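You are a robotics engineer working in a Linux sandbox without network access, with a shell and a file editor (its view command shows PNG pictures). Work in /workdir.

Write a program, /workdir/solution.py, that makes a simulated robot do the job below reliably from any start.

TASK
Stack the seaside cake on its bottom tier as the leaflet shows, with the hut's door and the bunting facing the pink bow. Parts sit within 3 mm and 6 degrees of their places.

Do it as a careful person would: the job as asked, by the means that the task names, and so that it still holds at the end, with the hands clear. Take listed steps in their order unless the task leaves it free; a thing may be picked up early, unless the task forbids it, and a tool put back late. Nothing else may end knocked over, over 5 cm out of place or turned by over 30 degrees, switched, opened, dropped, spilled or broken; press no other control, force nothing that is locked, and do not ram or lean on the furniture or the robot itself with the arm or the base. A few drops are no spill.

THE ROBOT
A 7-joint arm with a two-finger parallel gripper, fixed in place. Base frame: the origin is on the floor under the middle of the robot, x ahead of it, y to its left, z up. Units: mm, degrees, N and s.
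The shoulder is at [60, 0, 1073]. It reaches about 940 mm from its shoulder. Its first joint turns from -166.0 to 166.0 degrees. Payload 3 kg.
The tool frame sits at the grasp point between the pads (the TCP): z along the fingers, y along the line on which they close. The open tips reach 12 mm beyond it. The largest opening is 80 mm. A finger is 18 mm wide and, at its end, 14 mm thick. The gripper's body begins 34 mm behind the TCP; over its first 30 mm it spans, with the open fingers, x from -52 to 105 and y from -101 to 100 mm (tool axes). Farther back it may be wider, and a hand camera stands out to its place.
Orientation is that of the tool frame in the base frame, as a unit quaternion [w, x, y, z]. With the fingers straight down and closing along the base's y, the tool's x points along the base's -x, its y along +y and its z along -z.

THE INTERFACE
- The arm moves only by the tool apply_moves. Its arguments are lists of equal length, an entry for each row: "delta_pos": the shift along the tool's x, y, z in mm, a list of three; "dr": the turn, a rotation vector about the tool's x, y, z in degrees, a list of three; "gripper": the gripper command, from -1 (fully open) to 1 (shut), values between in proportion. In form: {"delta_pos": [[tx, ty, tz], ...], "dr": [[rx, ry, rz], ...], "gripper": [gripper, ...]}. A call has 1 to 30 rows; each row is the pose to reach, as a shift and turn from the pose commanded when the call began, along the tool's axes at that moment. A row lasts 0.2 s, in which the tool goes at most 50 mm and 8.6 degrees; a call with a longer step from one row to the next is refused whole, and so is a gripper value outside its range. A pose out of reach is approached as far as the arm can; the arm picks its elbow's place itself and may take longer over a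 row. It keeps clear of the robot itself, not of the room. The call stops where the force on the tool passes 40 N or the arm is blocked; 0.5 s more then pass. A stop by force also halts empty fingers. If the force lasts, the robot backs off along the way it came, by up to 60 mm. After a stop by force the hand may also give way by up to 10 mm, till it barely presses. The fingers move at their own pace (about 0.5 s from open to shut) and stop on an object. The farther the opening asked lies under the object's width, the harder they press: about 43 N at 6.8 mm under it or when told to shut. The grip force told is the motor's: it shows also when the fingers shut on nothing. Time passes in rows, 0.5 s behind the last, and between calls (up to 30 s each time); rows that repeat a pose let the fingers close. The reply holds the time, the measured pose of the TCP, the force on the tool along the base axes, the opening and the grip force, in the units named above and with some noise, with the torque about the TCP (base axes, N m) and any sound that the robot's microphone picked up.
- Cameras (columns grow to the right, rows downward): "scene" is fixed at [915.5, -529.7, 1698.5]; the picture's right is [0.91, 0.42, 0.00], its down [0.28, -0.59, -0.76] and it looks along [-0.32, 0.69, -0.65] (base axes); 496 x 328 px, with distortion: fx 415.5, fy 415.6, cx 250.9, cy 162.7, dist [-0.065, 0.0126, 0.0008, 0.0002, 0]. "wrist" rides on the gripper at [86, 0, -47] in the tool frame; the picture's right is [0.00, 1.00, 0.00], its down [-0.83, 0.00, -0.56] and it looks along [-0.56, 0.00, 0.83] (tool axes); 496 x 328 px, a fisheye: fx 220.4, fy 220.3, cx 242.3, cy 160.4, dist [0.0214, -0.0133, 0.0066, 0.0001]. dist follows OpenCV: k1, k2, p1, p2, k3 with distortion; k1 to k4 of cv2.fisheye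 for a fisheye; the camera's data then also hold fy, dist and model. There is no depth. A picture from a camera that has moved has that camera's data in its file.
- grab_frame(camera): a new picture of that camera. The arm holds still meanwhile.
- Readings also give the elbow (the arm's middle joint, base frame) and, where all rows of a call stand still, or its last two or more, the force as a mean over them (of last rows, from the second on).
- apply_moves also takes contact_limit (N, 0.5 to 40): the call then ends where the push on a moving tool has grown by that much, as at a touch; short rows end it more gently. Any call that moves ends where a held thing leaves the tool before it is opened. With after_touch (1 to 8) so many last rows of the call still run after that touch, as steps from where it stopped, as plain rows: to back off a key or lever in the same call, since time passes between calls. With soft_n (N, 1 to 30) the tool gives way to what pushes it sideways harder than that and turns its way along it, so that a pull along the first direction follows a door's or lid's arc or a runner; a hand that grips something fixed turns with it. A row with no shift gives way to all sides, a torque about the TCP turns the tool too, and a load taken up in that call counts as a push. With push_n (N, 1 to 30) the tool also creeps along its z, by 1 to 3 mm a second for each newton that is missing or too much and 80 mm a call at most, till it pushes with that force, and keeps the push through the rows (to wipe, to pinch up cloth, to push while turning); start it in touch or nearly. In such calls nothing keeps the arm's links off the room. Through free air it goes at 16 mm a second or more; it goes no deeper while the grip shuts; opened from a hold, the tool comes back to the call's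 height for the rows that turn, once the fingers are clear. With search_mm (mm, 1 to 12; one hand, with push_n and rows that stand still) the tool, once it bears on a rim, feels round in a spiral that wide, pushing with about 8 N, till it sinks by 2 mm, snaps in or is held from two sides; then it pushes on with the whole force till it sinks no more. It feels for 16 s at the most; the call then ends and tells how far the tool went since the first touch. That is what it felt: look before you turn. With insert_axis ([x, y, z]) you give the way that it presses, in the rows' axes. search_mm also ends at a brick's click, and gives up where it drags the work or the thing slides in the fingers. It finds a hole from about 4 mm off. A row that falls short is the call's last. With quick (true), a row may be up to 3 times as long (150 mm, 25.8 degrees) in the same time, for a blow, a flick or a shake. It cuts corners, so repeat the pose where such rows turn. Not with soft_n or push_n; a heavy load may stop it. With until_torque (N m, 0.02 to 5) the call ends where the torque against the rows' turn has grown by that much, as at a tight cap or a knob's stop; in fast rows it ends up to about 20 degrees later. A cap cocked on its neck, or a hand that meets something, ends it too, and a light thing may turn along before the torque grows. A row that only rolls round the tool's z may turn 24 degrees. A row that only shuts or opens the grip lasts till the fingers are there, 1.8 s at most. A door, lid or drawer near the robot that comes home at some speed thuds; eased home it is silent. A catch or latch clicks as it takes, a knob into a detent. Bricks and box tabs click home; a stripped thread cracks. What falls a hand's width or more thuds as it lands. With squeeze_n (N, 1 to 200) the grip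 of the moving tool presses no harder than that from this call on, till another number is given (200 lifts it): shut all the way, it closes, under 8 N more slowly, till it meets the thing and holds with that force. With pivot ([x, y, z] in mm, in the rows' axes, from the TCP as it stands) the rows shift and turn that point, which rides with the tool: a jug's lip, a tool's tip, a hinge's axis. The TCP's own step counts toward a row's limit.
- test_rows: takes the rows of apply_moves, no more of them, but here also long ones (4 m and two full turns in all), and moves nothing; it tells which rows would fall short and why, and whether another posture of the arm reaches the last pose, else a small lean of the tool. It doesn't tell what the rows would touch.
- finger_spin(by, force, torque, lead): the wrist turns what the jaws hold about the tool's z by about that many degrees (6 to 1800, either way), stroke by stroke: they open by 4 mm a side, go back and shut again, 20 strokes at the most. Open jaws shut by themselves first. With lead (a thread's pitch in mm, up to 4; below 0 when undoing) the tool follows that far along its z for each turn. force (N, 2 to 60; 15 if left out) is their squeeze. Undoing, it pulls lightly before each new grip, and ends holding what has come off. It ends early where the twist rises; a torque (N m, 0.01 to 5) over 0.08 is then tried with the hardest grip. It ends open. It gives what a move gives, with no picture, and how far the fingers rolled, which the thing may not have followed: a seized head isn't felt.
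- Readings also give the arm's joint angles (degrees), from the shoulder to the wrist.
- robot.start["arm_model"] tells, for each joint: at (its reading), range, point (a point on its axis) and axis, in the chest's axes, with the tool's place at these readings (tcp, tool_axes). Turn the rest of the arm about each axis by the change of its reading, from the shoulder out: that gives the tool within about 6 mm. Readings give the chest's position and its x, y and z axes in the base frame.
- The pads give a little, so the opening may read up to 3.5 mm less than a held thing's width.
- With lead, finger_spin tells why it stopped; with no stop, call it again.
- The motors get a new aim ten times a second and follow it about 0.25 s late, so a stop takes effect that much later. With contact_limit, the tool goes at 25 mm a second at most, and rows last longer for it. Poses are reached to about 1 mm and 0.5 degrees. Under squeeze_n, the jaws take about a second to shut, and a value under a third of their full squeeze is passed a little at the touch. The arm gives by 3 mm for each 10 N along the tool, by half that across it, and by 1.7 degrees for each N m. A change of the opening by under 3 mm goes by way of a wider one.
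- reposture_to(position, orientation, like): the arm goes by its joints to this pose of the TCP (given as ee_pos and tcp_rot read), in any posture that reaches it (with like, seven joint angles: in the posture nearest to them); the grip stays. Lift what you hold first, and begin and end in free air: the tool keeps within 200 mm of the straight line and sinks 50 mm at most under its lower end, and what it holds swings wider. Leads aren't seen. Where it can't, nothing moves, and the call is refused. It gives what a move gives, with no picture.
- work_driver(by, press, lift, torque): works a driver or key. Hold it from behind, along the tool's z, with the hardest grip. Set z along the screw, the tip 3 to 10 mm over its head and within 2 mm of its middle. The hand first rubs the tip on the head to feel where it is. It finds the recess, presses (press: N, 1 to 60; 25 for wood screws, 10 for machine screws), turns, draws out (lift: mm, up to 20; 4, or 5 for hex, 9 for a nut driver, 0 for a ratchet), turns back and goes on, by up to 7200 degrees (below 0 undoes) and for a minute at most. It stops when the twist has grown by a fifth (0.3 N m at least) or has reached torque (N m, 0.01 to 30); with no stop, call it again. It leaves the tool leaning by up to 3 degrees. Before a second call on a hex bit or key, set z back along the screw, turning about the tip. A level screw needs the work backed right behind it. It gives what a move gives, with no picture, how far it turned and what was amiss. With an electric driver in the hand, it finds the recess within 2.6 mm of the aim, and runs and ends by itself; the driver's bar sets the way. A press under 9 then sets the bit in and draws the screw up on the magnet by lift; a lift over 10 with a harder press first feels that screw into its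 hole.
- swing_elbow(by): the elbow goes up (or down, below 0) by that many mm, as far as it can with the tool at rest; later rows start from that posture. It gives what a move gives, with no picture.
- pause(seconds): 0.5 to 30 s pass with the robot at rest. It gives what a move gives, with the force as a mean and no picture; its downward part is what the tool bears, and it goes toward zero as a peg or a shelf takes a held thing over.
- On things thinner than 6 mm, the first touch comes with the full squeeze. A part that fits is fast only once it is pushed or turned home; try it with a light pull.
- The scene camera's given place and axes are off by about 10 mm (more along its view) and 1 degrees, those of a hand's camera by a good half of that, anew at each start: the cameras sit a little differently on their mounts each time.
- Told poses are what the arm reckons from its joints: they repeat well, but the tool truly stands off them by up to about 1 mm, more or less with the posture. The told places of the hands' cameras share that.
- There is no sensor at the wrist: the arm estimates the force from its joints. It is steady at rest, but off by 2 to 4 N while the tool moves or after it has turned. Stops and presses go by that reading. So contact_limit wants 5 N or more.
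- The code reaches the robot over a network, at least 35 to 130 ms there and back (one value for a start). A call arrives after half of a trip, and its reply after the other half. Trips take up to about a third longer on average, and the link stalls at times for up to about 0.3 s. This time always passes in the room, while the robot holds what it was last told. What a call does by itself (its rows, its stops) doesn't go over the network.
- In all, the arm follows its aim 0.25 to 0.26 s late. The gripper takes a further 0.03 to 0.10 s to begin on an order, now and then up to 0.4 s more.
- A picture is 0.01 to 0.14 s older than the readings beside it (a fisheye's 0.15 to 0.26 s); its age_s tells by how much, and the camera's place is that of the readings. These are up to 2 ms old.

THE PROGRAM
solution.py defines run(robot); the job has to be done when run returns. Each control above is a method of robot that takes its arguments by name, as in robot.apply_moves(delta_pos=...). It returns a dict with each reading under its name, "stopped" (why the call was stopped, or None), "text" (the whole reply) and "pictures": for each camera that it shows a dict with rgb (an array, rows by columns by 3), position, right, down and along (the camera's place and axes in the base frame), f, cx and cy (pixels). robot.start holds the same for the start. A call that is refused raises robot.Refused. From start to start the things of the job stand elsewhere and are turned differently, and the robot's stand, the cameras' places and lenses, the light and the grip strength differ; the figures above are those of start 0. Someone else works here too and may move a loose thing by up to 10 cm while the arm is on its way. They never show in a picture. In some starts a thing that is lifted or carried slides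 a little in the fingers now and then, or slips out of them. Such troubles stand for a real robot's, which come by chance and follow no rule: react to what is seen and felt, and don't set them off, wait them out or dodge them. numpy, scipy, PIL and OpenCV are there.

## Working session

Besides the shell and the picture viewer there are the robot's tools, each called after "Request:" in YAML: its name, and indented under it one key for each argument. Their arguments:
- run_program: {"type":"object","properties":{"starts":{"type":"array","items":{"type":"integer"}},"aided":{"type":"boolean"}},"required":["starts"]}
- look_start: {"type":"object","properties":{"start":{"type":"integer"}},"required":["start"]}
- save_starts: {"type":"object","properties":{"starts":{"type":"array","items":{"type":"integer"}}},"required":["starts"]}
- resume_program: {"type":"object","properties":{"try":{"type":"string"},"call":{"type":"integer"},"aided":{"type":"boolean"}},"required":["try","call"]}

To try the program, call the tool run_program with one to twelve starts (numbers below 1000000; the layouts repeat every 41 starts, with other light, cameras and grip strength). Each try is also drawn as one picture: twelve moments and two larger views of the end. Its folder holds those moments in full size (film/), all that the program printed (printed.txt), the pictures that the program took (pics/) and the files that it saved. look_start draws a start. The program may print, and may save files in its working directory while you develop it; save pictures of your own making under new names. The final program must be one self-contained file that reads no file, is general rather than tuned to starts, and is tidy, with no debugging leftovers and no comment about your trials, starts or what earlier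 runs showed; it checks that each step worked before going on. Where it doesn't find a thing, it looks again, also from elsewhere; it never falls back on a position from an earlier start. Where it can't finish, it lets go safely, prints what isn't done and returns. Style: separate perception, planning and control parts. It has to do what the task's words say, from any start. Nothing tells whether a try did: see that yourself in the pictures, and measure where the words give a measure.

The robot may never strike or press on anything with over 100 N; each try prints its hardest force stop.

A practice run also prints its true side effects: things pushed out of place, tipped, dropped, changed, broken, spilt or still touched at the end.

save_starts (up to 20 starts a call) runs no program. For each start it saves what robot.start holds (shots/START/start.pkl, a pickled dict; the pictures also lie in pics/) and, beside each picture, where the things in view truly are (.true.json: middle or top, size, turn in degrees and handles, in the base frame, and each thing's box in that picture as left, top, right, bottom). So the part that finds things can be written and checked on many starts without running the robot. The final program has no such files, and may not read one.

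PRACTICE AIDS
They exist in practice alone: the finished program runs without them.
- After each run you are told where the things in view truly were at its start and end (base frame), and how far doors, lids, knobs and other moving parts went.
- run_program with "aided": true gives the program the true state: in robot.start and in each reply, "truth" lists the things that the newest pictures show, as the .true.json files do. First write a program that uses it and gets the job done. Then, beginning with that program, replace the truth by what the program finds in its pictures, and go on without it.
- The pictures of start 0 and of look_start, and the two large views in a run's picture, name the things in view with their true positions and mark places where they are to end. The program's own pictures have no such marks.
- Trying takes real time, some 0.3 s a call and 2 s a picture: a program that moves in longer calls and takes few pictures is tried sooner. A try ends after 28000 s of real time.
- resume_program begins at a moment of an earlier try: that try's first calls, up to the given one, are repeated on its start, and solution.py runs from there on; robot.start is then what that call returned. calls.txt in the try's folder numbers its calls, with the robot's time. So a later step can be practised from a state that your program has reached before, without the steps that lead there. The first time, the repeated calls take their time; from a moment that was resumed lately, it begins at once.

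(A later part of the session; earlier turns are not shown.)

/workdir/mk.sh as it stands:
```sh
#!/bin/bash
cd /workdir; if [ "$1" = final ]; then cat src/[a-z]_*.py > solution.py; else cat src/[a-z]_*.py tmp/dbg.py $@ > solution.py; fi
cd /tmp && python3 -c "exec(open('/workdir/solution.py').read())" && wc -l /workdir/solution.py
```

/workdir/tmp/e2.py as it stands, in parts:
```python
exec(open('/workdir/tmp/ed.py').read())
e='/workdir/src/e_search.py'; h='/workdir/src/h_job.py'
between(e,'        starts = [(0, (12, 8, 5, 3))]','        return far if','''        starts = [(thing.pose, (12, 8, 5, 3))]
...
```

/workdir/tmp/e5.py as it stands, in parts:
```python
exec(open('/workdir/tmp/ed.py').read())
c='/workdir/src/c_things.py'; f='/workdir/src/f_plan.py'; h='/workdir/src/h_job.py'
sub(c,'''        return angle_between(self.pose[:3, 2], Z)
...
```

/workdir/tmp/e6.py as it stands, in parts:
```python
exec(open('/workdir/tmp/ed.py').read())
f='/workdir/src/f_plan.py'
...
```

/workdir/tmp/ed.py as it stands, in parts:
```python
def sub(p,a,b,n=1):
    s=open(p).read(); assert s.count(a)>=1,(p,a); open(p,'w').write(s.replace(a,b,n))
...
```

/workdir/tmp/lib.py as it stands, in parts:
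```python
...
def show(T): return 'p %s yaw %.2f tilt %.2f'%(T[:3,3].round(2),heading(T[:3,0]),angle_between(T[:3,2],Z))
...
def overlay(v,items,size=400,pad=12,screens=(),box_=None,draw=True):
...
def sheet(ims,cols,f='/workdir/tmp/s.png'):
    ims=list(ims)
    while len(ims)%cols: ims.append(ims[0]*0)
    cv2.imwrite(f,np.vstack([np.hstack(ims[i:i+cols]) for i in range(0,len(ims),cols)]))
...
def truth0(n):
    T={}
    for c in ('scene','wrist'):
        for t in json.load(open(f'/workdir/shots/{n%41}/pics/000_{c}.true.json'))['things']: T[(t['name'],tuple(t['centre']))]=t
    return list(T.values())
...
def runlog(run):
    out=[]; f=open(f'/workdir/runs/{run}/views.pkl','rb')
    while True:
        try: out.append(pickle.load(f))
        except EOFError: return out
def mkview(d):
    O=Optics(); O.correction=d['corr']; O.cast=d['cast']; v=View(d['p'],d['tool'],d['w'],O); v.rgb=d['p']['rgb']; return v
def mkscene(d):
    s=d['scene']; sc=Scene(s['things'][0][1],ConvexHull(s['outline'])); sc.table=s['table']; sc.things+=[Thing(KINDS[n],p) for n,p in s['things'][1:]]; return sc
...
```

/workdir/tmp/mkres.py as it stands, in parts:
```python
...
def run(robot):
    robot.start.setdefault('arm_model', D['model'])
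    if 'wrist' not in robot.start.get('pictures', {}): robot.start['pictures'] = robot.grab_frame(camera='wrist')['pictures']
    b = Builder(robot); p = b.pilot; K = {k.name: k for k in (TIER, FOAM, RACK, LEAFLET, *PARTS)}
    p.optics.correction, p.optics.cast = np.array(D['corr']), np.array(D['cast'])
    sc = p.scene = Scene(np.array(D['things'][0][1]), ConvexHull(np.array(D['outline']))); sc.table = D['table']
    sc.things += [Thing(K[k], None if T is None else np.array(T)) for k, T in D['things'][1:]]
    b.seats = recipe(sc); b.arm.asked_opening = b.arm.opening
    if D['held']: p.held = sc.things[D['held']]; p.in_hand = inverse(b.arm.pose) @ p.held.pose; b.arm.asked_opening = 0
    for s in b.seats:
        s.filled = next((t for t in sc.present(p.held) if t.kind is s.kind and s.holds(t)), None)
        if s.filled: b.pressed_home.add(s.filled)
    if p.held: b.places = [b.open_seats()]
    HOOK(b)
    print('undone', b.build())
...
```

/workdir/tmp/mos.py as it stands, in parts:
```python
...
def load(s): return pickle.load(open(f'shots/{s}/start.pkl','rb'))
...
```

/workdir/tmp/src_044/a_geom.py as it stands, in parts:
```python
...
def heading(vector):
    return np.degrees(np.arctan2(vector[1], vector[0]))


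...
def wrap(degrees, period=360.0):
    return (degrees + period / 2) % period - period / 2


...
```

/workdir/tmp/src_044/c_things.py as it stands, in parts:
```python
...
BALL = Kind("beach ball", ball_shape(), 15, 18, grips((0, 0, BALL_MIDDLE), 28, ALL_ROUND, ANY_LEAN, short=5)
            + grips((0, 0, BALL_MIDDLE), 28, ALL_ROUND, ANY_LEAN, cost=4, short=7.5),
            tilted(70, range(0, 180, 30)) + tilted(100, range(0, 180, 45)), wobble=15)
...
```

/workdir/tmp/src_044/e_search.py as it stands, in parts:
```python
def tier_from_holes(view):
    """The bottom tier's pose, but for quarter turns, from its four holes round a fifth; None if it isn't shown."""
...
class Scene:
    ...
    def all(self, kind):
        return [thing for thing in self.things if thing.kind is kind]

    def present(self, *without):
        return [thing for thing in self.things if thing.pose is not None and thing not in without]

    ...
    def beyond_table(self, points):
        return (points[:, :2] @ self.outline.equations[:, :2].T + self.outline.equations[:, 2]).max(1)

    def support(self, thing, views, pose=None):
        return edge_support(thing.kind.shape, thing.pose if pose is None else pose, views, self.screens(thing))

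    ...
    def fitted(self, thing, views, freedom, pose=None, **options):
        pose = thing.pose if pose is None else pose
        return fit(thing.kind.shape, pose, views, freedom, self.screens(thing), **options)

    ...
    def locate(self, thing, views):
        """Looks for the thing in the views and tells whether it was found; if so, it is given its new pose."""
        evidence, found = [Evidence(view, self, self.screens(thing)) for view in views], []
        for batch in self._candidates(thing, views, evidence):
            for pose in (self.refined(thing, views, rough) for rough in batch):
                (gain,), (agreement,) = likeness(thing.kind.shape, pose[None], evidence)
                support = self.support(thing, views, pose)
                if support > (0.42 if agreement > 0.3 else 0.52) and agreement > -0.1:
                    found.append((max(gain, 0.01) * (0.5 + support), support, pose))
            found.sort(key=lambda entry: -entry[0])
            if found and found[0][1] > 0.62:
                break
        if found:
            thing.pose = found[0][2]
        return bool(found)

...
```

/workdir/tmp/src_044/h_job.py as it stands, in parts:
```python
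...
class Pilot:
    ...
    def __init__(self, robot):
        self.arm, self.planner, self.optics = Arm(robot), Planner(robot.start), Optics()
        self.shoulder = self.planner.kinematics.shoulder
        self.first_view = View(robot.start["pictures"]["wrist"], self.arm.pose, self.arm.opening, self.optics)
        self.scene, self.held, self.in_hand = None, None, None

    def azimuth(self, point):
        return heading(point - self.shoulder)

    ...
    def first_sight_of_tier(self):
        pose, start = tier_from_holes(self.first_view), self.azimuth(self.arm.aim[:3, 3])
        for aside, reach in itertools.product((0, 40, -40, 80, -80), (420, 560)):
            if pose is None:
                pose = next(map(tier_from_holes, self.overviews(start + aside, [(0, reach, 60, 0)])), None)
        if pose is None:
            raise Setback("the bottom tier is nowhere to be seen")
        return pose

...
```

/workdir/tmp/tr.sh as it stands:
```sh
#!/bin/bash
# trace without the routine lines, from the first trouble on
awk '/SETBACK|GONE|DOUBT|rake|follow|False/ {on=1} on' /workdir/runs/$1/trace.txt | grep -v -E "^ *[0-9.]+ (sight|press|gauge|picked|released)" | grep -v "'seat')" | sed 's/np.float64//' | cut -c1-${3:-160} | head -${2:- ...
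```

Request:
run_program:
  starts: [360,361,362,363,364,365,366,367,369,370,371,372]
  aided: true

```text
start 360: the program ran to its end; ended at 324 s after 198 calls; force stops 0; side effects: sc ball on the floor; picture: runs/045_start360/film.png
truly, at the start (base frame, mm): bottom tier middle [561.0, 362.0, 780.0], turned 67.0 degrees; cake pillar middle [308.0, 488.0, 801.0], turned -45.0 degrees; cake pillar middle [354.0, 443.0, 801.0], turned -45.0 degrees; cake pillar middle [354.0, 533.0, 801.0], turned -45.0 degrees; cake pillar middle [399.0, 488.0, 801.0], turned -45.0 degrees; separator plate middle [398.0, 681.0, 763.0], turned 162.0 degrees; top tier middle [812.0, 246.0, 796.0], turned -48.0 degrees; beach hut middle [771.0, 455.0, 775.0], turned -159.0 degrees; beach ball middle [700.0, 41.0, 762.0], turned 19.0 degrees; bunting arch middle [729.0, 185.0, 799.0], turned -45.0 degrees
truly, at the end (base frame, mm): bottom tier middle [561.0, 362.0, 780.0], turned 67.0 degrees; cake pillar middle [308.0, 488.0, 801.0], turned -45.0 degrees; cake pillar middle [354.0, 443.0, 801.0], turned -45.0 degrees; cake pillar middle [354.0, 533.0, 801.0], turned -45.0 degrees; cake pillar middle [399.0, 488.0, 801.0], turned -45.0 degrees; separator plate middle [398.0, 681.0, 763.0], turned 162.0 degrees; top tier middle [812.0, 246.0, 796.0], turned -48.0 degrees; beach hut middle [561.0, 363.0, 839.0], turned 67.0 degrees; bunting arch middle [729.0, 185.0, 799.0], turned -45.0 degrees
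Setback: the beach ball slipped out of the fingers.
Setback: the beach ball isn't where it was.
Setback: the beach ball isn't where it was.
Setback: the beach ball isn't where it was.
Setback: the beach ball isn't where it was.
Setback: the beach ball isn't where it was.
Not done: beach ball, cake pillar, cake pillar, cake pillar, cake pillar, separator plate, top tier, bunting arch.

start 361: the program ran to its end; ended at 738 s after 506 calls; force stops 0; side effects: none; picture: runs/045_start361/film.png
truly, at the start (base frame, mm): bottom tier middle [542.0, 378.0, 780.0], turned -35.0 degrees; cake pillar middle [273.0, 453.0, 801.0], turned -45.0 degrees; cake pillar middle [318.0, 407.0, 801.0], turned -45.0 degrees; cake pillar middle [318.0, 498.0, 801.0], turned -45.0 degrees; cake pillar middle [363.0, 453.0, 801.0], turned -45.0 degrees; separator plate middle [419.0, 582.0, 763.0], turned 145.0 degrees; top tier middle [804.0, 414.0, 796.0], turned -148.0 degrees; beach hut middle [506.0, 148.0, 775.0], turned 6.0 degrees; beach ball middle [376.0, 318.0, 762.0], turned 55.0 degrees; bunting arch middle [694.0, 149.0, 799.0], turned -45.0 degrees
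truly, at the end (base frame, mm): bottom tier middle [543.0, 377.0, 780.0], turned -35.0 degrees; cake pillar middle [596.0, 386.0, 839.0], turned -20.0 degrees; cake pillar middle [490.0, 367.0, 839.0], turned -33.0 degrees; cake pillar middle [552.0, 324.0, 839.0], turned -32.0 degrees; separator plate middle [543.0, 377.0, 911.0], turned 145.0 degrees; top tier middle [542.0, 378.0, 957.0], turned -35.0 degrees; beach hut middle [543.0, 377.0, 839.0], turned -35.0 degrees; beach ball middle [600.0, 338.0, 824.0], turned -80.0 degrees; bunting arch middle [541.0, 376.0, 997.0], turned -35.0 degrees
Setback: the arm didn't arrive: stopped in row 8: the arm was blocked (arm near the robot's body); the commanded pose is now the measured one.
Setback: the fingers didn't close on the beach ball.
Setback: the beach ball isn't where it was.
Setback: the separator plate slipped out of the fingers.
The bunting arch seems to have left its place.
The cake is stacked.

start 362: the program ran to its end; ended at 632 s after 394 calls; force stops 0; side effects: none; picture: runs/045_start362/film.png
truly, at the start (base frame, mm): bottom tier middle [150.0, 653.0, 780.0], turned 178.0 degrees; cake pillar middle [-77.0, 463.0, 801.0], turned 0.0 degrees; cake pillar middle [-13.0, 463.0, 801.0], turned 0.0 degrees; cake pillar middle [-77.0, 527.0, 801.0], turned 0.0 degrees; cake pillar middle [-13.0, 527.0, 801.0], turned 0.0 degrees; separator plate middle [-93.0, 688.0, 763.0], turned -80.0 degrees; top tier middle [424.0, 730.0, 796.0], turned -17.0 degrees; beach hut middle [547.0, 404.0, 775.0], turned 67.0 degrees; beach ball middle [543.0, 552.0, 762.0], turned -83.0 degrees; bunting arch middle [435.0, 546.0, 799.0], turned 0.0 degrees
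truly, at the end (base frame, mm): bottom tier middle [150.0, 652.0, 780.0], turned 178.0 degrees; cake pillar middle [189.0, 689.0, 839.0], turned -115.0 degrees; cake pillar middle [111.0, 615.0, 839.0], turned 176.0 degrees; cake pillar middle [187.0, 613.0, 839.0], turned -114.0 degrees; separator plate middle [150.0, 652.0, 911.0], turned 178.0 degrees; top tier middle [150.0, 653.0, 957.0], turned 179.0 degrees; beach hut middle [150.0, 652.0, 839.0], turned 178.0 degrees; beach ball middle [81.0, 655.0, 824.0], turned 88.0 degrees; bunting arch middle [150.0, 651.0, 998.0], turned 179.0 degrees
The cake is stacked.

start 363: the program ran to its end; ended at 614 s after 397 calls; force stops 0; side effects: none; picture: runs/045_start363/film.png
truly, at the start (base frame, mm): bottom tier middle [311.0, 553.0, 780.0], turned -55.0 degrees; cake pillar middle [25.0, 629.0, 801.0], turned -45.0 degrees; cake pillar middle [70.0, 584.0, 801.0], turned -45.0 degrees; cake pillar middle [70.0, 675.0, 801.0], turned -45.0 degrees; cake pillar middle [116.0, 629.0, 801.0], turned -45.0 degrees; separator plate middle [152.0, 788.0, 763.0], turned 32.0 degrees; top tier middle [587.0, 348.0, 796.0], turned 126.0 degrees; beach hut middle [403.0, 181.0, 775.0], turned 99.0 degrees; beach ball middle [603.0, 535.0, 762.0], turned 35.0 degrees; bunting arch middle [446.0, 326.0, 799.0], turned -45.0 degrees
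truly, at the end (base frame, mm): bottom tier middle [311.0, 553.0, 780.0], turned -55.0 degrees; cake pillar middle [363.0, 543.0, 839.0], turned -56.0 degrees; cake pillar middle [301.0, 500.0, 839.0], turned -55.0 degrees; cake pillar middle [258.0, 562.0, 839.0], turned -39.0 degrees; separator plate middle [311.0, 553.0, 911.0], turned -145.0 degrees; top tier middle [312.0, 552.0, 957.0], turned 124.0 degrees; beach hut middle [311.0, 553.0, 839.0], turned -55.0 degrees; beach ball middle [350.0, 496.0, 824.0], turned -115.0 degrees; bunting arch middle [311.0, 552.0, 998.0], turned -56.0 degrees
The cake is stacked.

start 364: the program ran to its end; ended at 559 s after 387 calls; force stops 0; side effects: none; picture: runs/045_start364/film.png
truly, at the start (base frame, mm): bottom tier middle [549.0, 266.0, 780.0], turned -52.0 degrees; cake pillar middle [344.0, 382.0, 801.0], turned -45.0 degrees; cake pillar middle [389.0, 337.0, 801.0], turned -45.0 degrees; cake pillar middle [389.0, 427.0, 801.0], turned -45.0 degrees; cake pillar middle [434.0, 382.0, 801.0], turned -45.0 degrees; separator plate middle [446.0, 530.0, 763.0], turned 38.0 degrees; top tier middle [922.0, 192.0, 796.0], turned -112.0 degrees; beach hut middle [810.0, 298.0, 775.0], turned 53.0 degrees; beach ball middle [660.0, 20.0, 762.0], turned -152.0 degrees; bunting arch middle [765.0, 79.0, 799.0], turned -45.0 degrees; leaflet middle [620.0, 682.0, 873.0], turned -48.0 degrees
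truly, at the end (base frame, mm): bottom tier middle [548.0, 266.0, 780.0], turned -52.0 degrees; cake pillar middle [602.0, 260.0, 839.0], turned -48.0 degrees; cake pillar middle [495.0, 273.0, 839.0], turned -56.0 degrees; cake pillar middle [542.0, 213.0, 839.0], turned 38.0 degrees; separator plate middle [549.0, 267.0, 911.0], turned 38.0 degrees; top tier middle [549.0, 267.0, 957.0], turned 128.0 degrees; beach hut middle [549.0, 266.0, 839.0], turned -52.0 degrees; beach ball middle [592.0, 212.0, 824.0], turned 83.0 degrees; bunting arch middle [550.0, 267.0, 998.0], turned -52.0 degrees
The cake is stacked.

start 365: the program ran to its end; ended at 613 s after 389 calls; force stops 0; side effects: none; picture: runs/045_start365/film.png
truly, at the start (base frame, mm): bottom tier middle [499.0, 284.0, 780.0], turned 62.0 degrees; cake pillar middle [308.0, 417.0, 801.0], turned -45.0 degrees; cake pillar middle [354.0, 372.0, 801.0], turned -45.0 degrees; cake pillar middle [354.0, 462.0, 801.0], turned -45.0 degrees; cake pillar middle [399.0, 417.0, 801.0], turned -45.0 degrees; separator plate middle [435.0, 583.0, 763.0], turned 53.0 degrees; top tier middle [884.0, 334.0, 796.0], turned 168.0 degrees; beach hut middle [617.0, 148.0, 775.0], turned -30.0 degrees; beach ball middle [805.0, 107.0, 762.0], turned -112.0 degrees; bunting arch middle [729.0, 114.0, 799.0], turned -45.0 degrees
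truly, at the end (base frame, mm): bottom tier middle [498.0, 284.0, 780.0], turned 62.0 degrees; cake pillar middle [482.0, 335.0, 839.0], turned 63.0 degrees; cake pillar middle [446.0, 268.0, 840.0], turned 61.0 degrees; cake pillar middle [513.0, 232.0, 839.0], turned 64.0 degrees; separator plate middle [498.0, 283.0, 911.0], turned 152.0 degrees; top tier middle [498.0, 283.0, 957.0], turned 62.0 degrees; beach hut middle [498.0, 284.0, 839.0], turned 62.0 degrees; beach ball middle [531.0, 345.0, 824.0], turned -149.0 degrees; bunting arch middle [497.0, 283.0, 998.0], turned 62.0 degrees
The cake is stacked.

start 366: the program ran to its end; ended at 573 s after 384 calls; force stops 0; side effects: none; picture: runs/045_start366/film.png
truly, at the start (base frame, mm): bottom tier middle [232.0, 652.0, 780.0], turned 35.0 degrees; cake pillar middle [-77.0, 513.0, 801.0], turned 0.0 degrees; cake pillar middle [-13.0, 513.0, 801.0], turned 0.0 degrees; cake pillar middle [-77.0, 577.0, 801.0], turned 0.0 degrees; cake pillar middle [-13.0, 577.0, 801.0], turned 0.0 degrees; separator plate middle [-62.0, 712.0, 763.0], turned 2.0 degrees; top tier middle [576.0, 628.0, 796.0], turned -77.0 degrees; beach hut middle [435.0, 452.0, 775.0], turned 93.0 degrees; beach ball middle [311.0, 467.0, 762.0], turned -29.0 degrees; bunting arch middle [435.0, 596.0, 799.0], turned 0.0 degrees
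truly, at the end (base frame, mm): bottom tier middle [232.0, 652.0, 780.0], turned 35.0 degrees; cake pillar middle [285.0, 643.0, 839.0], turned 33.0 degrees; cake pillar middle [241.0, 705.0, 839.0], turned 19.0 degrees; cake pillar middle [223.0, 599.0, 839.0], turned 34.0 degrees; cake pillar middle [179.0, 662.0, 839.0], turned 34.0 degrees; separator plate middle [232.0, 653.0, 911.0], turned -145.0 degrees; top tier middle [232.0, 652.0, 957.0], turned 35.0 degrees; beach hut middle [232.0, 653.0, 839.0], turned 35.0 degrees; bunting arch middle [232.0, 651.0, 998.0], turned 35.0 degrees
The cake is stacked.

start 367: the program ran to its end; ended at 667 s after 446 calls; force stops 0; side effects: none; picture: runs/045_start367/film.png
truly, at the start (base frame, mm): bottom tier middle [486.0, 392.0, 780.0], turned -36.0 degrees; cake pillar middle [237.0, 488.0, 801.0], turned -45.0 degrees; cake pillar middle [283.0, 443.0, 801.0], turned -45.0 degrees; cake pillar middle [283.0, 533.0, 801.0], turned -45.0 degrees; cake pillar middle [328.0, 488.0, 801.0], turned -45.0 degrees; separator plate middle [382.0, 648.0, 763.0], turned 55.0 degrees; top tier middle [802.0, 282.0, 796.0], turned 159.0 degrees; beach hut middle [590.0, 293.0, 757.0], turned 14.0 degrees; beach ball middle [491.0, 140.0, 762.0], turned -98.0 degrees; bunting arch middle [658.0, 185.0, 799.0], turned -45.0 degrees
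truly, at the end (base frame, mm): bottom tier middle [486.0, 391.0, 780.0], turned -35.0 degrees; cake pillar middle [477.0, 444.0, 839.0], turned -37.0 degrees; cake pillar middle [433.0, 382.0, 839.0], turned -40.0 degrees; cake pillar middle [495.0, 338.0, 839.0], turned -37.0 degrees; separator plate middle [486.0, 391.0, 911.0], turned -36.0 degrees; top tier middle [486.0, 391.0, 957.0], turned 145.0 degrees; beach hut middle [486.0, 391.0, 839.0], turned -35.0 degrees; beach ball middle [542.0, 351.0, 824.0], turned -125.0 degrees; bunting arch middle [487.0, 392.0, 998.0], turned -35.0 degrees
The cake is stacked.

start 369: the program ran to its end; ended at 666 s after 425 calls; force stops 0; side effects: none; picture: runs/045_start369/film.png
truly, at the start (base frame, mm): bottom tier middle [463.0, 381.0, 780.0], turned -54.0 degrees; cake pillar middle [237.0, 488.0, 801.0], turned -45.0 degrees; cake pillar middle [283.0, 443.0, 801.0], turned -45.0 degrees; cake pillar middle [283.0, 533.0, 801.0], turned -45.0 degrees; cake pillar middle [328.0, 488.0, 801.0], turned -45.0 degrees; separator plate middle [376.0, 641.0, 763.0], turned -116.0 degrees; top tier middle [795.0, 256.0, 796.0], turned 84.0 degrees; beach hut middle [583.0, 85.0, 775.0], turned 121.0 degrees; beach ball middle [680.0, 351.0, 762.0], turned -107.0 degrees; bunting arch middle [658.0, 185.0, 799.0], turned -45.0 degrees
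truly, at the end (base frame, mm): bottom tier middle [462.0, 381.0, 780.0], turned -54.0 degrees; cake pillar middle [515.0, 373.0, 839.0], turned -55.0 degrees; cake pillar middle [454.0, 328.0, 839.0], turned -49.0 degrees; cake pillar middle [409.0, 389.0, 839.0], turned -57.0 degrees; separator plate middle [462.0, 381.0, 911.0], turned -144.0 degrees; top tier middle [462.0, 382.0, 957.0], turned 127.0 degrees; beach ball middle [503.0, 325.0, 824.0], turned -173.0 degrees; bunting arch middle [461.0, 381.0, 998.0], turned -53.0 degrees
Setback: the separator plate isn't where it was.
The cake is stacked.

start 370: the program ran to its end; ended at 620 s after 401 calls; force stops 0; side effects: none; picture: runs/045_start370/film.png
truly, at the start (base frame, mm): bottom tier middle [595.0, 303.0, 780.0], turned -55.0 degrees; cake pillar middle [308.0, 417.0, 801.0], turned -45.0 degrees; cake pillar middle [353.0, 372.0, 801.0], turned -45.0 degrees; cake pillar middle [353.0, 463.0, 801.0], turned -45.0 degrees; cake pillar middle [399.0, 417.0, 801.0], turned -45.0 degrees; separator plate middle [491.0, 564.0, 763.0], turned 140.0 degrees; top tier middle [908.0, 234.0, 796.0], turned 46.0 degrees; beach hut middle [380.0, 269.0, 775.0], turned 98.0 degrees; beach ball middle [736.0, -36.0, 762.0], turned -107.0 degrees; bunting arch middle [729.0, 114.0, 799.0], turned -45.0 degrees
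truly, at the end (base frame, mm): bottom tier middle [595.0, 303.0, 780.0], turned -55.0 degrees; cake pillar middle [648.0, 294.0, 839.0], turned -54.0 degrees; cake pillar middle [542.0, 312.0, 839.0], turned -54.0 degrees; cake pillar middle [586.0, 250.0, 839.0], turned 36.0 degrees; separator plate middle [595.0, 303.0, 911.0], turned 125.0 degrees; top tier middle [595.0, 304.0, 957.0], turned 125.0 degrees; beach hut middle [595.0, 303.0, 839.0], turned -55.0 degrees; beach ball middle [635.0, 247.0, 824.0], turned -145.0 degrees; bunting arch middle [595.0, 304.0, 998.0], turned -55.0 degrees
The cake is stacked.

start 371: the program ran to its end; ended at 591 s after 394 calls; force stops 0; side effects: none; picture: runs/045_start371/film.png
truly, at the start (base frame, mm): bottom tier middle [315.0, 569.0, 780.0], turned -39.0 degrees; cake pillar middle [25.0, 629.0, 801.0], turned -45.0 degrees; cake pillar middle [71.0, 584.0, 801.0], turned -45.0 degrees; cake pillar middle [71.0, 675.0, 801.0], turned -45.0 degrees; cake pillar middle [116.0, 629.0, 801.0], turned -45.0 degrees; separator plate middle [232.0, 798.0, 763.0], turned -126.0 degrees; top tier middle [545.0, 420.0, 796.0], turned -149.0 degrees; beach hut middle [386.0, 190.0, 775.0], turned 120.0 degrees; beach ball middle [461.0, 649.0, 762.0], turned -66.0 degrees; bunting arch middle [446.0, 326.0, 799.0], turned -45.0 degrees
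truly, at the end (base frame, mm): bottom tier middle [315.0, 568.0, 780.0], turned -39.0 degrees; cake pillar middle [369.0, 574.0, 839.0], turned -46.0 degrees; cake pillar middle [310.0, 622.0, 839.0], turned -45.0 degrees; cake pillar middle [321.0, 515.0, 839.0], turned -42.0 degrees; cake pillar middle [262.0, 563.0, 839.0], turned -37.0 degrees; separator plate middle [316.0, 568.0, 911.0], turned 51.0 degrees; top tier middle [316.0, 568.0, 957.0], turned 141.0 degrees; beach hut middle [316.0, 568.0, 839.0], turned -39.0 degrees; beach ball middle [369.0, 525.0, 824.0], turned -129.0 degrees; bunting arch middle [317.0, 569.0, 998.0], turned -39.0 degrees
The cake is stacked.

start 372: the program ran to its end; ended at 741 s after 470 calls; force stops 0; side effects: none; picture: runs/045_start372/film.png
truly, at the start (base frame, mm): bottom tier middle [209.0, 578.0, 780.0], turned -11.0 degrees; cake pillar middle [-27.0, 513.0, 801.0], turned 0.0 degrees; cake pillar middle [37.0, 513.0, 801.0], turned 0.0 degrees; cake pillar middle [-27.0, 577.0, 801.0], turned 0.0 degrees; cake pillar middle [37.0, 577.0, 801.0], turned 0.0 degrees; separator plate middle [-34.0, 695.0, 763.0], turned 4.0 degrees; top tier middle [385.0, 813.0, 796.0], turned 127.0 degrees; beach hut middle [600.0, 487.0, 775.0], turned 3.0 degrees; beach ball middle [397.0, 606.0, 762.0], turned 27.0 degrees; bunting arch middle [485.0, 596.0, 799.0], turned 0.0 degrees
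truly, at the end (base frame, mm): bottom tier middle [209.0, 577.0, 780.0], turned -11.0 degrees; cake pillar middle [253.0, 607.0, 839.0], turned -13.0 degrees; cake pillar middle [164.0, 546.0, 839.0], turned 95.0 degrees; cake pillar middle [239.0, 532.0, 839.0], turned 79.0 degrees; separator plate middle [209.0, 577.0, 911.0], turned -11.0 degrees; top tier middle [209.0, 577.0, 957.0], turned 169.0 degrees; beach hut middle [208.0, 577.0, 839.0], turned -11.0 degrees; beach ball middle [276.0, 564.0, 824.0], turned -56.0 degrees; bunting arch middle [209.0, 578.0, 998.0], turned -11.0 degrees
Setback: the beach ball isn't where it was.
Setback: the beach ball isn't where it was.
The cake is stacked.
```

```bash
cd /workdir; echo 360; grep -B4 -A12 "left the tool" runs/045_start360/trace.txt | sed 's/np.float64//' | cut -c1-170; echo 361; tmp/tr.sh 045_start361 100 170 | grep -v -E "locate (cake|top|foam|pillar|leaf)" | head -36; echo 372; tmp/tr.sh 045_start372 9
```

```text
360
 131.6 released beach hut v 13 [ 0.8  0.5 -0.  -0.   0.  -0.1] 0.89 ERR [-0.   0.6  1.2] y0 t0
 143.7 locate beach ball [14, 15] True p[699.4  42.3 740.9] y109.8 t0.0 0.81 ERR [-0.6  1.3  1.4] y1 t0 2.4s
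 143.7 transfer beach ball ((0.0), 28, 'lean 0/0', 'seat') 3.8s
 165.0 picked beach ball v 16 w 21.7
 166.2    follow stopped in row 1: the held thing left the tool; the commanded pose is  {'heard': 'thud'} [700.8, 42.8, 819.4] w 0.0
 166.2 SETBACK the beach ball slipped out of the fingers v 16
 176.7 posture True [ 48.  -1.   0. 138. -26.  34.  72.] [ 19.  -1.  28. 138. -25.  34.  72.] None
 177.5 locate beach ball [17, 18] False None False  3.1s
 193.9 locate beach ball [19, 20, 21] True p[-383.9 1481.   744.6] y100.7 t72.2 0.68 ERR [-943.8 1541.5  741.5] y-3 t70 3.3s
 193.9 SETBACK the beach ball isn't where it was v 21
 206.9 posture True [ 48.  -1.   0. 138. -26.  34.  72.] [ 28.  -1.  19. 138. -25.  34.  72.] None
 207.8 locate beach ball [22, 23] False None False  2.9s
 224.9 locate beach ball [24, 25, 26] True p[-426.  1544.8  781.7] y124.5 t147.5 0.55 ERR [-996.4 1596.1  752.7] y5 t70 7.6s
 224.9 SETBACK the beach ball isn't where it was v 26
 240.5 posture True [ 48.  -1.   0. 138. -26.  34.  72.] [ 25.  -1.  22. 138. -25.  34.  72.] None
 241.2 locate beach ball [27, 28] False None False  5.3s
 258.0 locate beach ball [29, 30, 31] True p[-367.3 1475.5  741. ] y122.0 t0.0 0.55 ERR [-948.3 1532.5  753.4] y3 t70 11.8s
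361
  13.2    follow stopped in row 8: the arm was blocked (arm near the robot's body); the {} [-74.4, 447.0, 1140.5] w 80.1
  13.2 SETBACK the arm didn't arrive: stopped in row 8: the arm was blocked (arm near the robot's body); the commanded pose is now the measured one v 1
  35.5 locate separator plate [5, 6, 7] True p[419.9 582.9 741.8] y145.3 t0.0 0.73 ERR [0.9 0.9 2.3] y0 t0 11.9s
  35.5 locate bunting arch [5, 6, 7] True p[696.1 152.4 746.4] y-44.9 t2.7 0.71 ERR [0.4 1.3 2. ] y0 t2 6.0s
  35.5 locate beach hut [5, 6, 7] True p[505.3 150.4 741.8] y6.3 t0.0 0.73 ERR [-0.7  2.4  2. ] y0 t0 10.7s
  35.5 locate beach ball [5, 6, 7] True p[376.1 319.3 741.8] y-35.6 t0.0 0.66 ERR [0.1 1.3 2.2] y-1 t0 8.5s
  98.7 locate beach hut [13, 14] True p[505.2 149.3 740.7] y6.3 t0.0 0.74 ERR [-0.8  1.3  1. ] y0 t0 1.7s
 151.4 locate beach ball [19, 20] True p[375.3 318.5 740.8] y-35.7 t0.0 0.77 ERR [-0.7  0.5  1.3] y-1 t0 1.6s
 164.3 SETBACK the fingers didn't close on the beach ball v 21
 187.4 GONE beach ball [24, 25] ERR [-4.6 71.6 13.2] y7 t70
 187.4 locate beach ball [24, 25] True p[358.  246.  743.8] y99.8 t71.3 0.83 ERR [-0.8  0.4  1. ] y-7 t70 1.5s
 187.4 SETBACK the beach ball isn't where it was v 25
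 209.0 locate beach ball [28, 29] True p[358.6 246.  743.7] y100.0 t70.2 0.80 ERR [-0.4  0.3  1.3] y-7 t70 3.0s
 475.9 locate separator plate [58, 59] True p[418.2 582.7 740.8] y32.9 t0.1 0.72 ERR [-0.8  0.6  1.3] y0 t0 1.9s
 501.8    follow stopped in row 12: the held thing left the tool; the commanded pose is {'heard': 'thud'} [508.2, 383.0, 998.7] w 0.0
 501.8 SETBACK the separator plate slipped out of the fingers v 60
 513.5 locate separator plate [61, 62] True p[488.  464.2 788.7] y-70.9 t47.9 0.60 ERR [-0.3 -0.7  0.4] y1 t49 2.3s
 525.8 locate separator plate [63, 64] True p[488.5 464.4 788.5] y-71.0 t47.2 0.64 ERR [ 0.6 -0.5  0.5] y1 t49 2.2s
 661.1 locate bunting arch [75, 76] True p[695.6 152.2 744.4] y-45.0 t2.3 0.76 ERR [ 0.1  1.7 -0.1] y0 t2 0.5s
 712.1 GONE bunting arch [81, 82] ERR [-0.3  2.2  2.3] y-0 t3
 712.1 DOUBT bunting arch [81, 82] ERR [-0.3  2.2  2.3] y-0 t3
 722.6 locate bunting arch [83, 84] True p[542.7 379.9 944.1] y-35.0 t3.4 0.72 ERR [-0.2  1.2  1.6] y-0 t3 0.6s
372
 136.7 locate beach ball [14, 15] True p[396.5 606.1 740.4] y117.3 t0.0 0.82 ERR [-0.5  0.1  0.9] y0 t0 4.8s
 148.9 GONE beach ball [16] ERR [24.5 28.1 12.9] y-3 t70
 148.9 locate beach ball [16] True p[371.9 598.3 742.7] y-7.4 t68.3 0.89 ERR [-0.3 -0.5  1. ] y-7 t70 2.3s
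 148.9 SETBACK the beach ball isn't where it was v 16
 173.7 locate beach ball [19, 20] True p[371.8 599.5 743.6] y-7.0 t71.0 0.84 ERR [-0.5  0.3  0.9] y-7 t70 1.3s
 173.7 transfer beach ball None 0.3s
 173.7 rake beach ball ('p[364.7 603.  767. ] y-165.0 t165.0', array([  -0., -112.,    0.])) 2.7s
 208.2 GONE beach ball [21, 22] ERR [-12.5  -6.7   0.9] y1 t70
 208.2 locate beach ball [21, 22] True p[382.  500.2 743. ] y-1.1 t70.6 0.83 ERR [-0.1  0.2  0.5] y7 t70 1.6s
```

```bash
cd /workdir; grep -h "picked beach ball" runs/0[34]*/trace.txt | awk '{print int($NF*2)/2}' | sort -n | uniq -c | tr '\n' ';'; echo; grep -H -A1 "picked beach ball" runs/0[234]*/trace.txt | grep -E "w (1|2[0-4])|left the" | cut -c1-170; cat > tmp/v28.py <<'EOF'
import sys; AA=sys.argv[1:]; sys.argv=sys.argv[:1]
exec(open('/workdir/tmp/lib.py').read())
out=[]
for f in glob.glob('/workdir/shots/*/start.pkl'):
    s=pickle.load(open(f,'rb')); n=int(f.split('/')[-2]); p=s['pictures']['scene']; a=np.array(p['along']); e=np.array(p['position']); q=e+a*(770-e[2])/a[2]
    t=[t for t in truth0(n) if t['name']=='bottom tier'][0]['centre']; out.append((round(wrap(heading(q-(60,0,0))-heading(np.array(t)-(60,0,0)))),round(np.linalg.norm(q-t))))
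print(sorted(o[0] for o in out)[::6],max(o[0] for o in out),max(o[1] for o in out))
L=runlog('045_start360'); ims=[]
for i in (16,):
    d=L[i]; sc=mkscene(d); v=mkview(d); b=sc.all(BALL)[0]; print(show(b.pose),show(sc.fitted(b,[v],(1,1,.3,.3,.3,.5))),[t for t in d['truth'] if 'ball' in t['name']][0]['centre'],show(v.tool))
    ims.append(overlay(v,[(b.kind.shape,b.pose)],400,pad=60))
sheet(ims,1)
EOF
OMP_NUM_THREADS=1 python3 tmp/v28.py; grep -E " 1(5[5-9]|6[0-7])\.[0-9] s" runs/045_start360/calls.txt | tr '\n' ';'; grep -E " 1(5[5-9]|6[0-7])\.[0-9] s" runs/045_start361/calls.txt | tr '\n' ';'
```

```text
      1 21.5;     15 25;     19 25.5;     59 26;      6 26.5;
runs/021_start44/trace.txt- 145.9    follow stopped in row 23: the held thing left the tool; the commanded pose is now the measured one {'heard': 'thud', 'stopped in row 
runs/023_start41/trace.txt: 360.3 picked beach ball v 42 w 17.6
runs/035_start317/trace.txt- 494.9    follow stopped in row 2: the held thing left the tool; the commanded pose is  {} [295.8, 482.2, 916.0] w 0.0
runs/039_start314/trace.txt- 169.1    follow stopped in row 8: the held thing left the tool; the commanded pose is  {} [202.1, 654.7, 883.9] w 0.0
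runs/045_start360/trace.txt: 165.0 picked beach ball v 16 w 21.7
runs/045_start360/trace.txt- 166.2    follow stopped in row 1: the held thing left the tool; the commanded pose is  {'heard': 'thud'} [700.8, 42.8, 819.4] w 0.0
[-12, -9, -7, -6, -5, -4, -1, 0, 1, 2, 3, 4, 5, 6, 7, 8, 9, 10, 11, 14, 17] 18 270
p [699.37  42.31 740.94] yaw 109.83 tilt 0.00 p [699.48  42.6  740.9 ] yaw 109.71 tilt 0.04 [700.0, 41.0, 762.0] p [699.6  42.2 846.7] yaw -85.06 tilt 180.00
82 155.5 s apply_moves;83 155.6 s grab_frame;84 159.5 s apply_moves;85 162.2 s apply_moves;86 163.4 s apply_moves;87 165.0 s apply_moves;88 166.2 s apply_moves;89 167.5 s apply_moves;100 155.6 s apply_moves;101 156.4 s reposture_to;102 157.6 s apply_moves;103 158.3 s apply_moves;104 158.4 s grab_frame;105 162.3 s apply_moves;106 164.3 s apply_moves;107 165.4 s apply_moves;108 167.2 s apply_moves;
```

View /workdir/tmp/s.png

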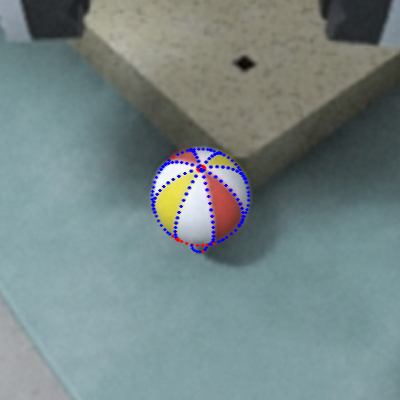

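```bash
cd /workdir; cat > tmp/x12.py <<'EOF'
def run(robot):
    print({k: robot.start[k] for k in ('t', 'ee_pos', 'gripper_width', 'gripper_force')})
    r = robot.grab_frame(camera='wrist'); print([(t['centre'], t['tilt']) for t in r['truth'] if 'ball' in t['name']])
EOF
./mk.sh tmp/x12.py
```

```text
2101 /workdir/solution.py
```

Request:
resume_program:
  try: "045_start360"
  call: 86
  aided: true

```text
start 360: the program ran to its end; ended at 163 s after 1 calls; force stops 0; side effects: sc ball is still touched; picture: runs/046_start360/film.png
truly, at the start (base frame, mm): bottom tier middle [561.0, 362.0, 780.0], turned 67.0 degrees; cake pillar middle [308.0, 488.0, 801.0], turned -45.0 degrees; cake pillar middle [354.0, 443.0, 801.0], turned -45.0 degrees; cake pillar middle [354.0, 533.0, 801.0], turned -45.0 degrees; cake pillar middle [399.0, 488.0, 801.0], turned -45.0 degrees; separator plate middle [398.0, 681.0, 763.0], turned 162.0 degrees; top tier middle [812.0, 246.0, 796.0], turned -48.0 degrees; beach hut middle [771.0, 455.0, 775.0], turned -159.0 degrees; beach ball middle [700.0, 41.0, 762.0], turned 19.0 degrees; bunting arch middle [729.0, 185.0, 799.0], turned -45.0 degrees
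truly, at the end (base frame, mm): bottom tier middle [561.0, 362.0, 780.0], turned 67.0 degrees; cake pillar middle [308.0, 488.0, 801.0], turned -45.0 degrees; cake pillar middle [354.0, 443.0, 801.0], turned -45.0 degrees; cake pillar middle [354.0, 533.0, 801.0], turned -45.0 degrees; cake pillar middle [399.0, 488.0, 801.0], turned -45.0 degrees; separator plate middle [398.0, 681.0, 763.0], turned 162.0 degrees; top tier middle [812.0, 246.0, 796.0], turned -48.0 degrees; beach hut middle [561.0, 363.0, 839.0], turned 67.0 degrees; beach ball middle [700.0, 41.0, 762.0], turned 19.0 degrees; bunting arch middle [729.0, 185.0, 799.0], turned -45.0 degrees
{'t': 163.4, 'ee_pos': [699.7, 42.2, 776.9], 'gripper_width': 25.5, 'gripper_force': 16.8}
[([700.0, 41.0, 762.0], 0)]
```

Request:
resume_program:
  try: "045_start360"
  call: 87
  aided: true

```text
start 360: the program ran to its end; ended at 165 s after 1 calls; force stops 0; side effects: sc ball on the floor; picture: runs/047_start360/film.png
truly, at the start (base frame, mm): bottom tier middle [561.0, 362.0, 780.0], turned 67.0 degrees; cake pillar middle [308.0, 488.0, 801.0], turned -45.0 degrees; cake pillar middle [354.0, 443.0, 801.0], turned -45.0 degrees; cake pillar middle [354.0, 533.0, 801.0], turned -45.0 degrees; cake pillar middle [399.0, 488.0, 801.0], turned -45.0 degrees; separator plate middle [398.0, 681.0, 763.0], turned 162.0 degrees; top tier middle [812.0, 246.0, 796.0], turned -48.0 degrees; beach hut middle [771.0, 455.0, 775.0], turned -159.0 degrees; beach ball middle [700.0, 41.0, 762.0], turned 19.0 degrees; bunting arch middle [729.0, 185.0, 799.0], turned -45.0 degrees
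truly, at the end (base frame, mm): bottom tier middle [561.0, 362.0, 780.0], turned 67.0 degrees; cake pillar middle [308.0, 488.0, 801.0], turned -45.0 degrees; cake pillar middle [354.0, 443.0, 801.0], turned -45.0 degrees; cake pillar middle [354.0, 533.0, 801.0], turned -45.0 degrees; cake pillar middle [399.0, 488.0, 801.0], turned -45.0 degrees; separator plate middle [398.0, 681.0, 763.0], turned 162.0 degrees; top tier middle [812.0, 246.0, 796.0], turned -48.0 degrees; beach hut middle [561.0, 363.0, 839.0], turned 67.0 degrees; beach ball middle [639.0, -13.0, 749.0], turned 22.0 degrees; bunting arch middle [729.0, 185.0, 799.0], turned -45.0 degrees
{'t': 165.0, 'ee_pos': [699.4, 42.6, 816.3], 'gripper_width': 21.7, 'gripper_force': 0.0}
[([647.0, -6.0, 767.0], 89)]
```

```bash
cd /workdir; python3 - <<'EOF'
exec(open('/workdir/tmp/ed.py').read())
p='/workdir/src/e_search.py'
sub(p,'''                support = self.support(thing, views, pose)
                if support > (0.42 if agreement > 0.3 else 0.52) and agreement > -0.1:
''','''                support, on_table = self.support(thing, views, pose), self.beyond_table(pose[None, :3, 3])[0] < 120
                if support > (0.42 if agreement > 0.3 else 0.52) and agreement > -0.1 and on_table:
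''')
p='/workdir/src/h_job.py'
sub(p,'''        self.scene, self.held, self.in_hand = None, None, None
''','''        self.fixed_camera = robot.start["pictures"]["scene"]
        self.scene, self.held, self.in_hand = None, None, None
''')
sub(p,'''        pose, start = tier_from_holes(self.first_view), self.azimuth(self.arm.aim[:3, 3])
        for aside, reach in itertools.product((0, 40, -40, 80, -80), (420, 560)):
''','''        """The tier's rough pose; the search for it begins where the fixed camera is aimed."""
        eye, along = np.array(self.fixed_camera["position"]), np.array(self.fixed_camera["along"])
        start = self.azimuth(eye + along * (self.shoulder[2] - 300 - eye[2]) / along[2])
        pose = tier_from_holes(self.first_view)
        for aside, reach in itertools.product((0, -30, 30, -70, 70), (420, 560)):
''')
EOF
sed -i "s/if 'wrist' not in robot.start.get('pictures', {}): robot.start\['pictures'\] = robot.grab_frame(camera='wrist')\['pictures'\]/if 'wrist' not in robot.start.get('pictures', {}): robot.start['pictures'] = robot.grab_frame(camera='wrist')['pictures']\n    robot.start['pictures'].setdefault('scene', None)/" tmp/mkres.py
cat > tmp/v29.py <<'EOF'
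import sys; AA=sys.argv[1:]; sys.argv=sys.argv[:1]
exec(open('/workdir/tmp/lib.py').read())
W={}
for run in sorted(glob.glob('/workdir/runs/0[34]*')):
    run=run.split('/')[-1]
    try: L=runlog(run)
    except Exception: continue
    d=next((d for d in L[::-1] if d['scene']),None)
    if d is None: continue
    sc=mkscene(d); d0=next((d for d in L if d['scene'] and all(p is not None for _,p in d['scene']['things'])),None)
    if d0 is None: continue
    for t in mkscene(d0).present(): W.setdefault(t.kind.name,[]).append(round(sc.beyond_table(t.pose[None,:3,3])[0]))
for k,v in W.items(): print(k,sorted(v)[-4:])
EOF
OMP_NUM_THREADS=1 python3 tmp/v29.py; ./mk.sh
```

```text
bottom tier [-148, -148, -102, -95]
top tier [-259, -259, -215, -215]
foam block [-142, -141, -141, -140]
pillar block [-128, -128, -126, -126]
cake pillar [-94, -94, -94, -91]
separator plate [-279, -279, -278, -278]
leaflet [-116, -115, -114, -113]
bunting arch [-180, -180, -179, -179]
beach hut [-39, -36, -36, -18]
beach ball [-37, -25, 776, 793]
2102 /workdir/solution.py
```

```bash
cd /workdir && cat mk.sh && wc -l src/* solution.py && awk 'length>120{print FILENAME": "FNR": "length}' src/*.py; ls runs 2>/dev/null | tail -5; ls
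```

```text
#!/bin/bash
cd /workdir; if [ "$1" = final ]; then cat src/[a-z]_*.py > solution.py; else cat src/[a-z]_*.py tmp/dbg.py $@ > solution.py; fi
cd /tmp && python3 -c "exec(open('/workdir/solution.py').read())" && wc -l /workdir/solution.py
    91 src/a_geom.py
   142 src/b_shapes.py
   193 src/c_things.py
   184 src/d_view.py
   368 src/e_search.py
   530 src/f_plan.py
   109 src/g_arm.py
   432 src/h_job.py
  2102 solution.py
  4151 total
src/e_search.py: 357: 122
src/f_plan.py: 436: 122
045_start370
045_start371
045_start372
046_start360
047_start360
mk.sh
pics
runs
shots
solution.py
src
start0
tmp
```

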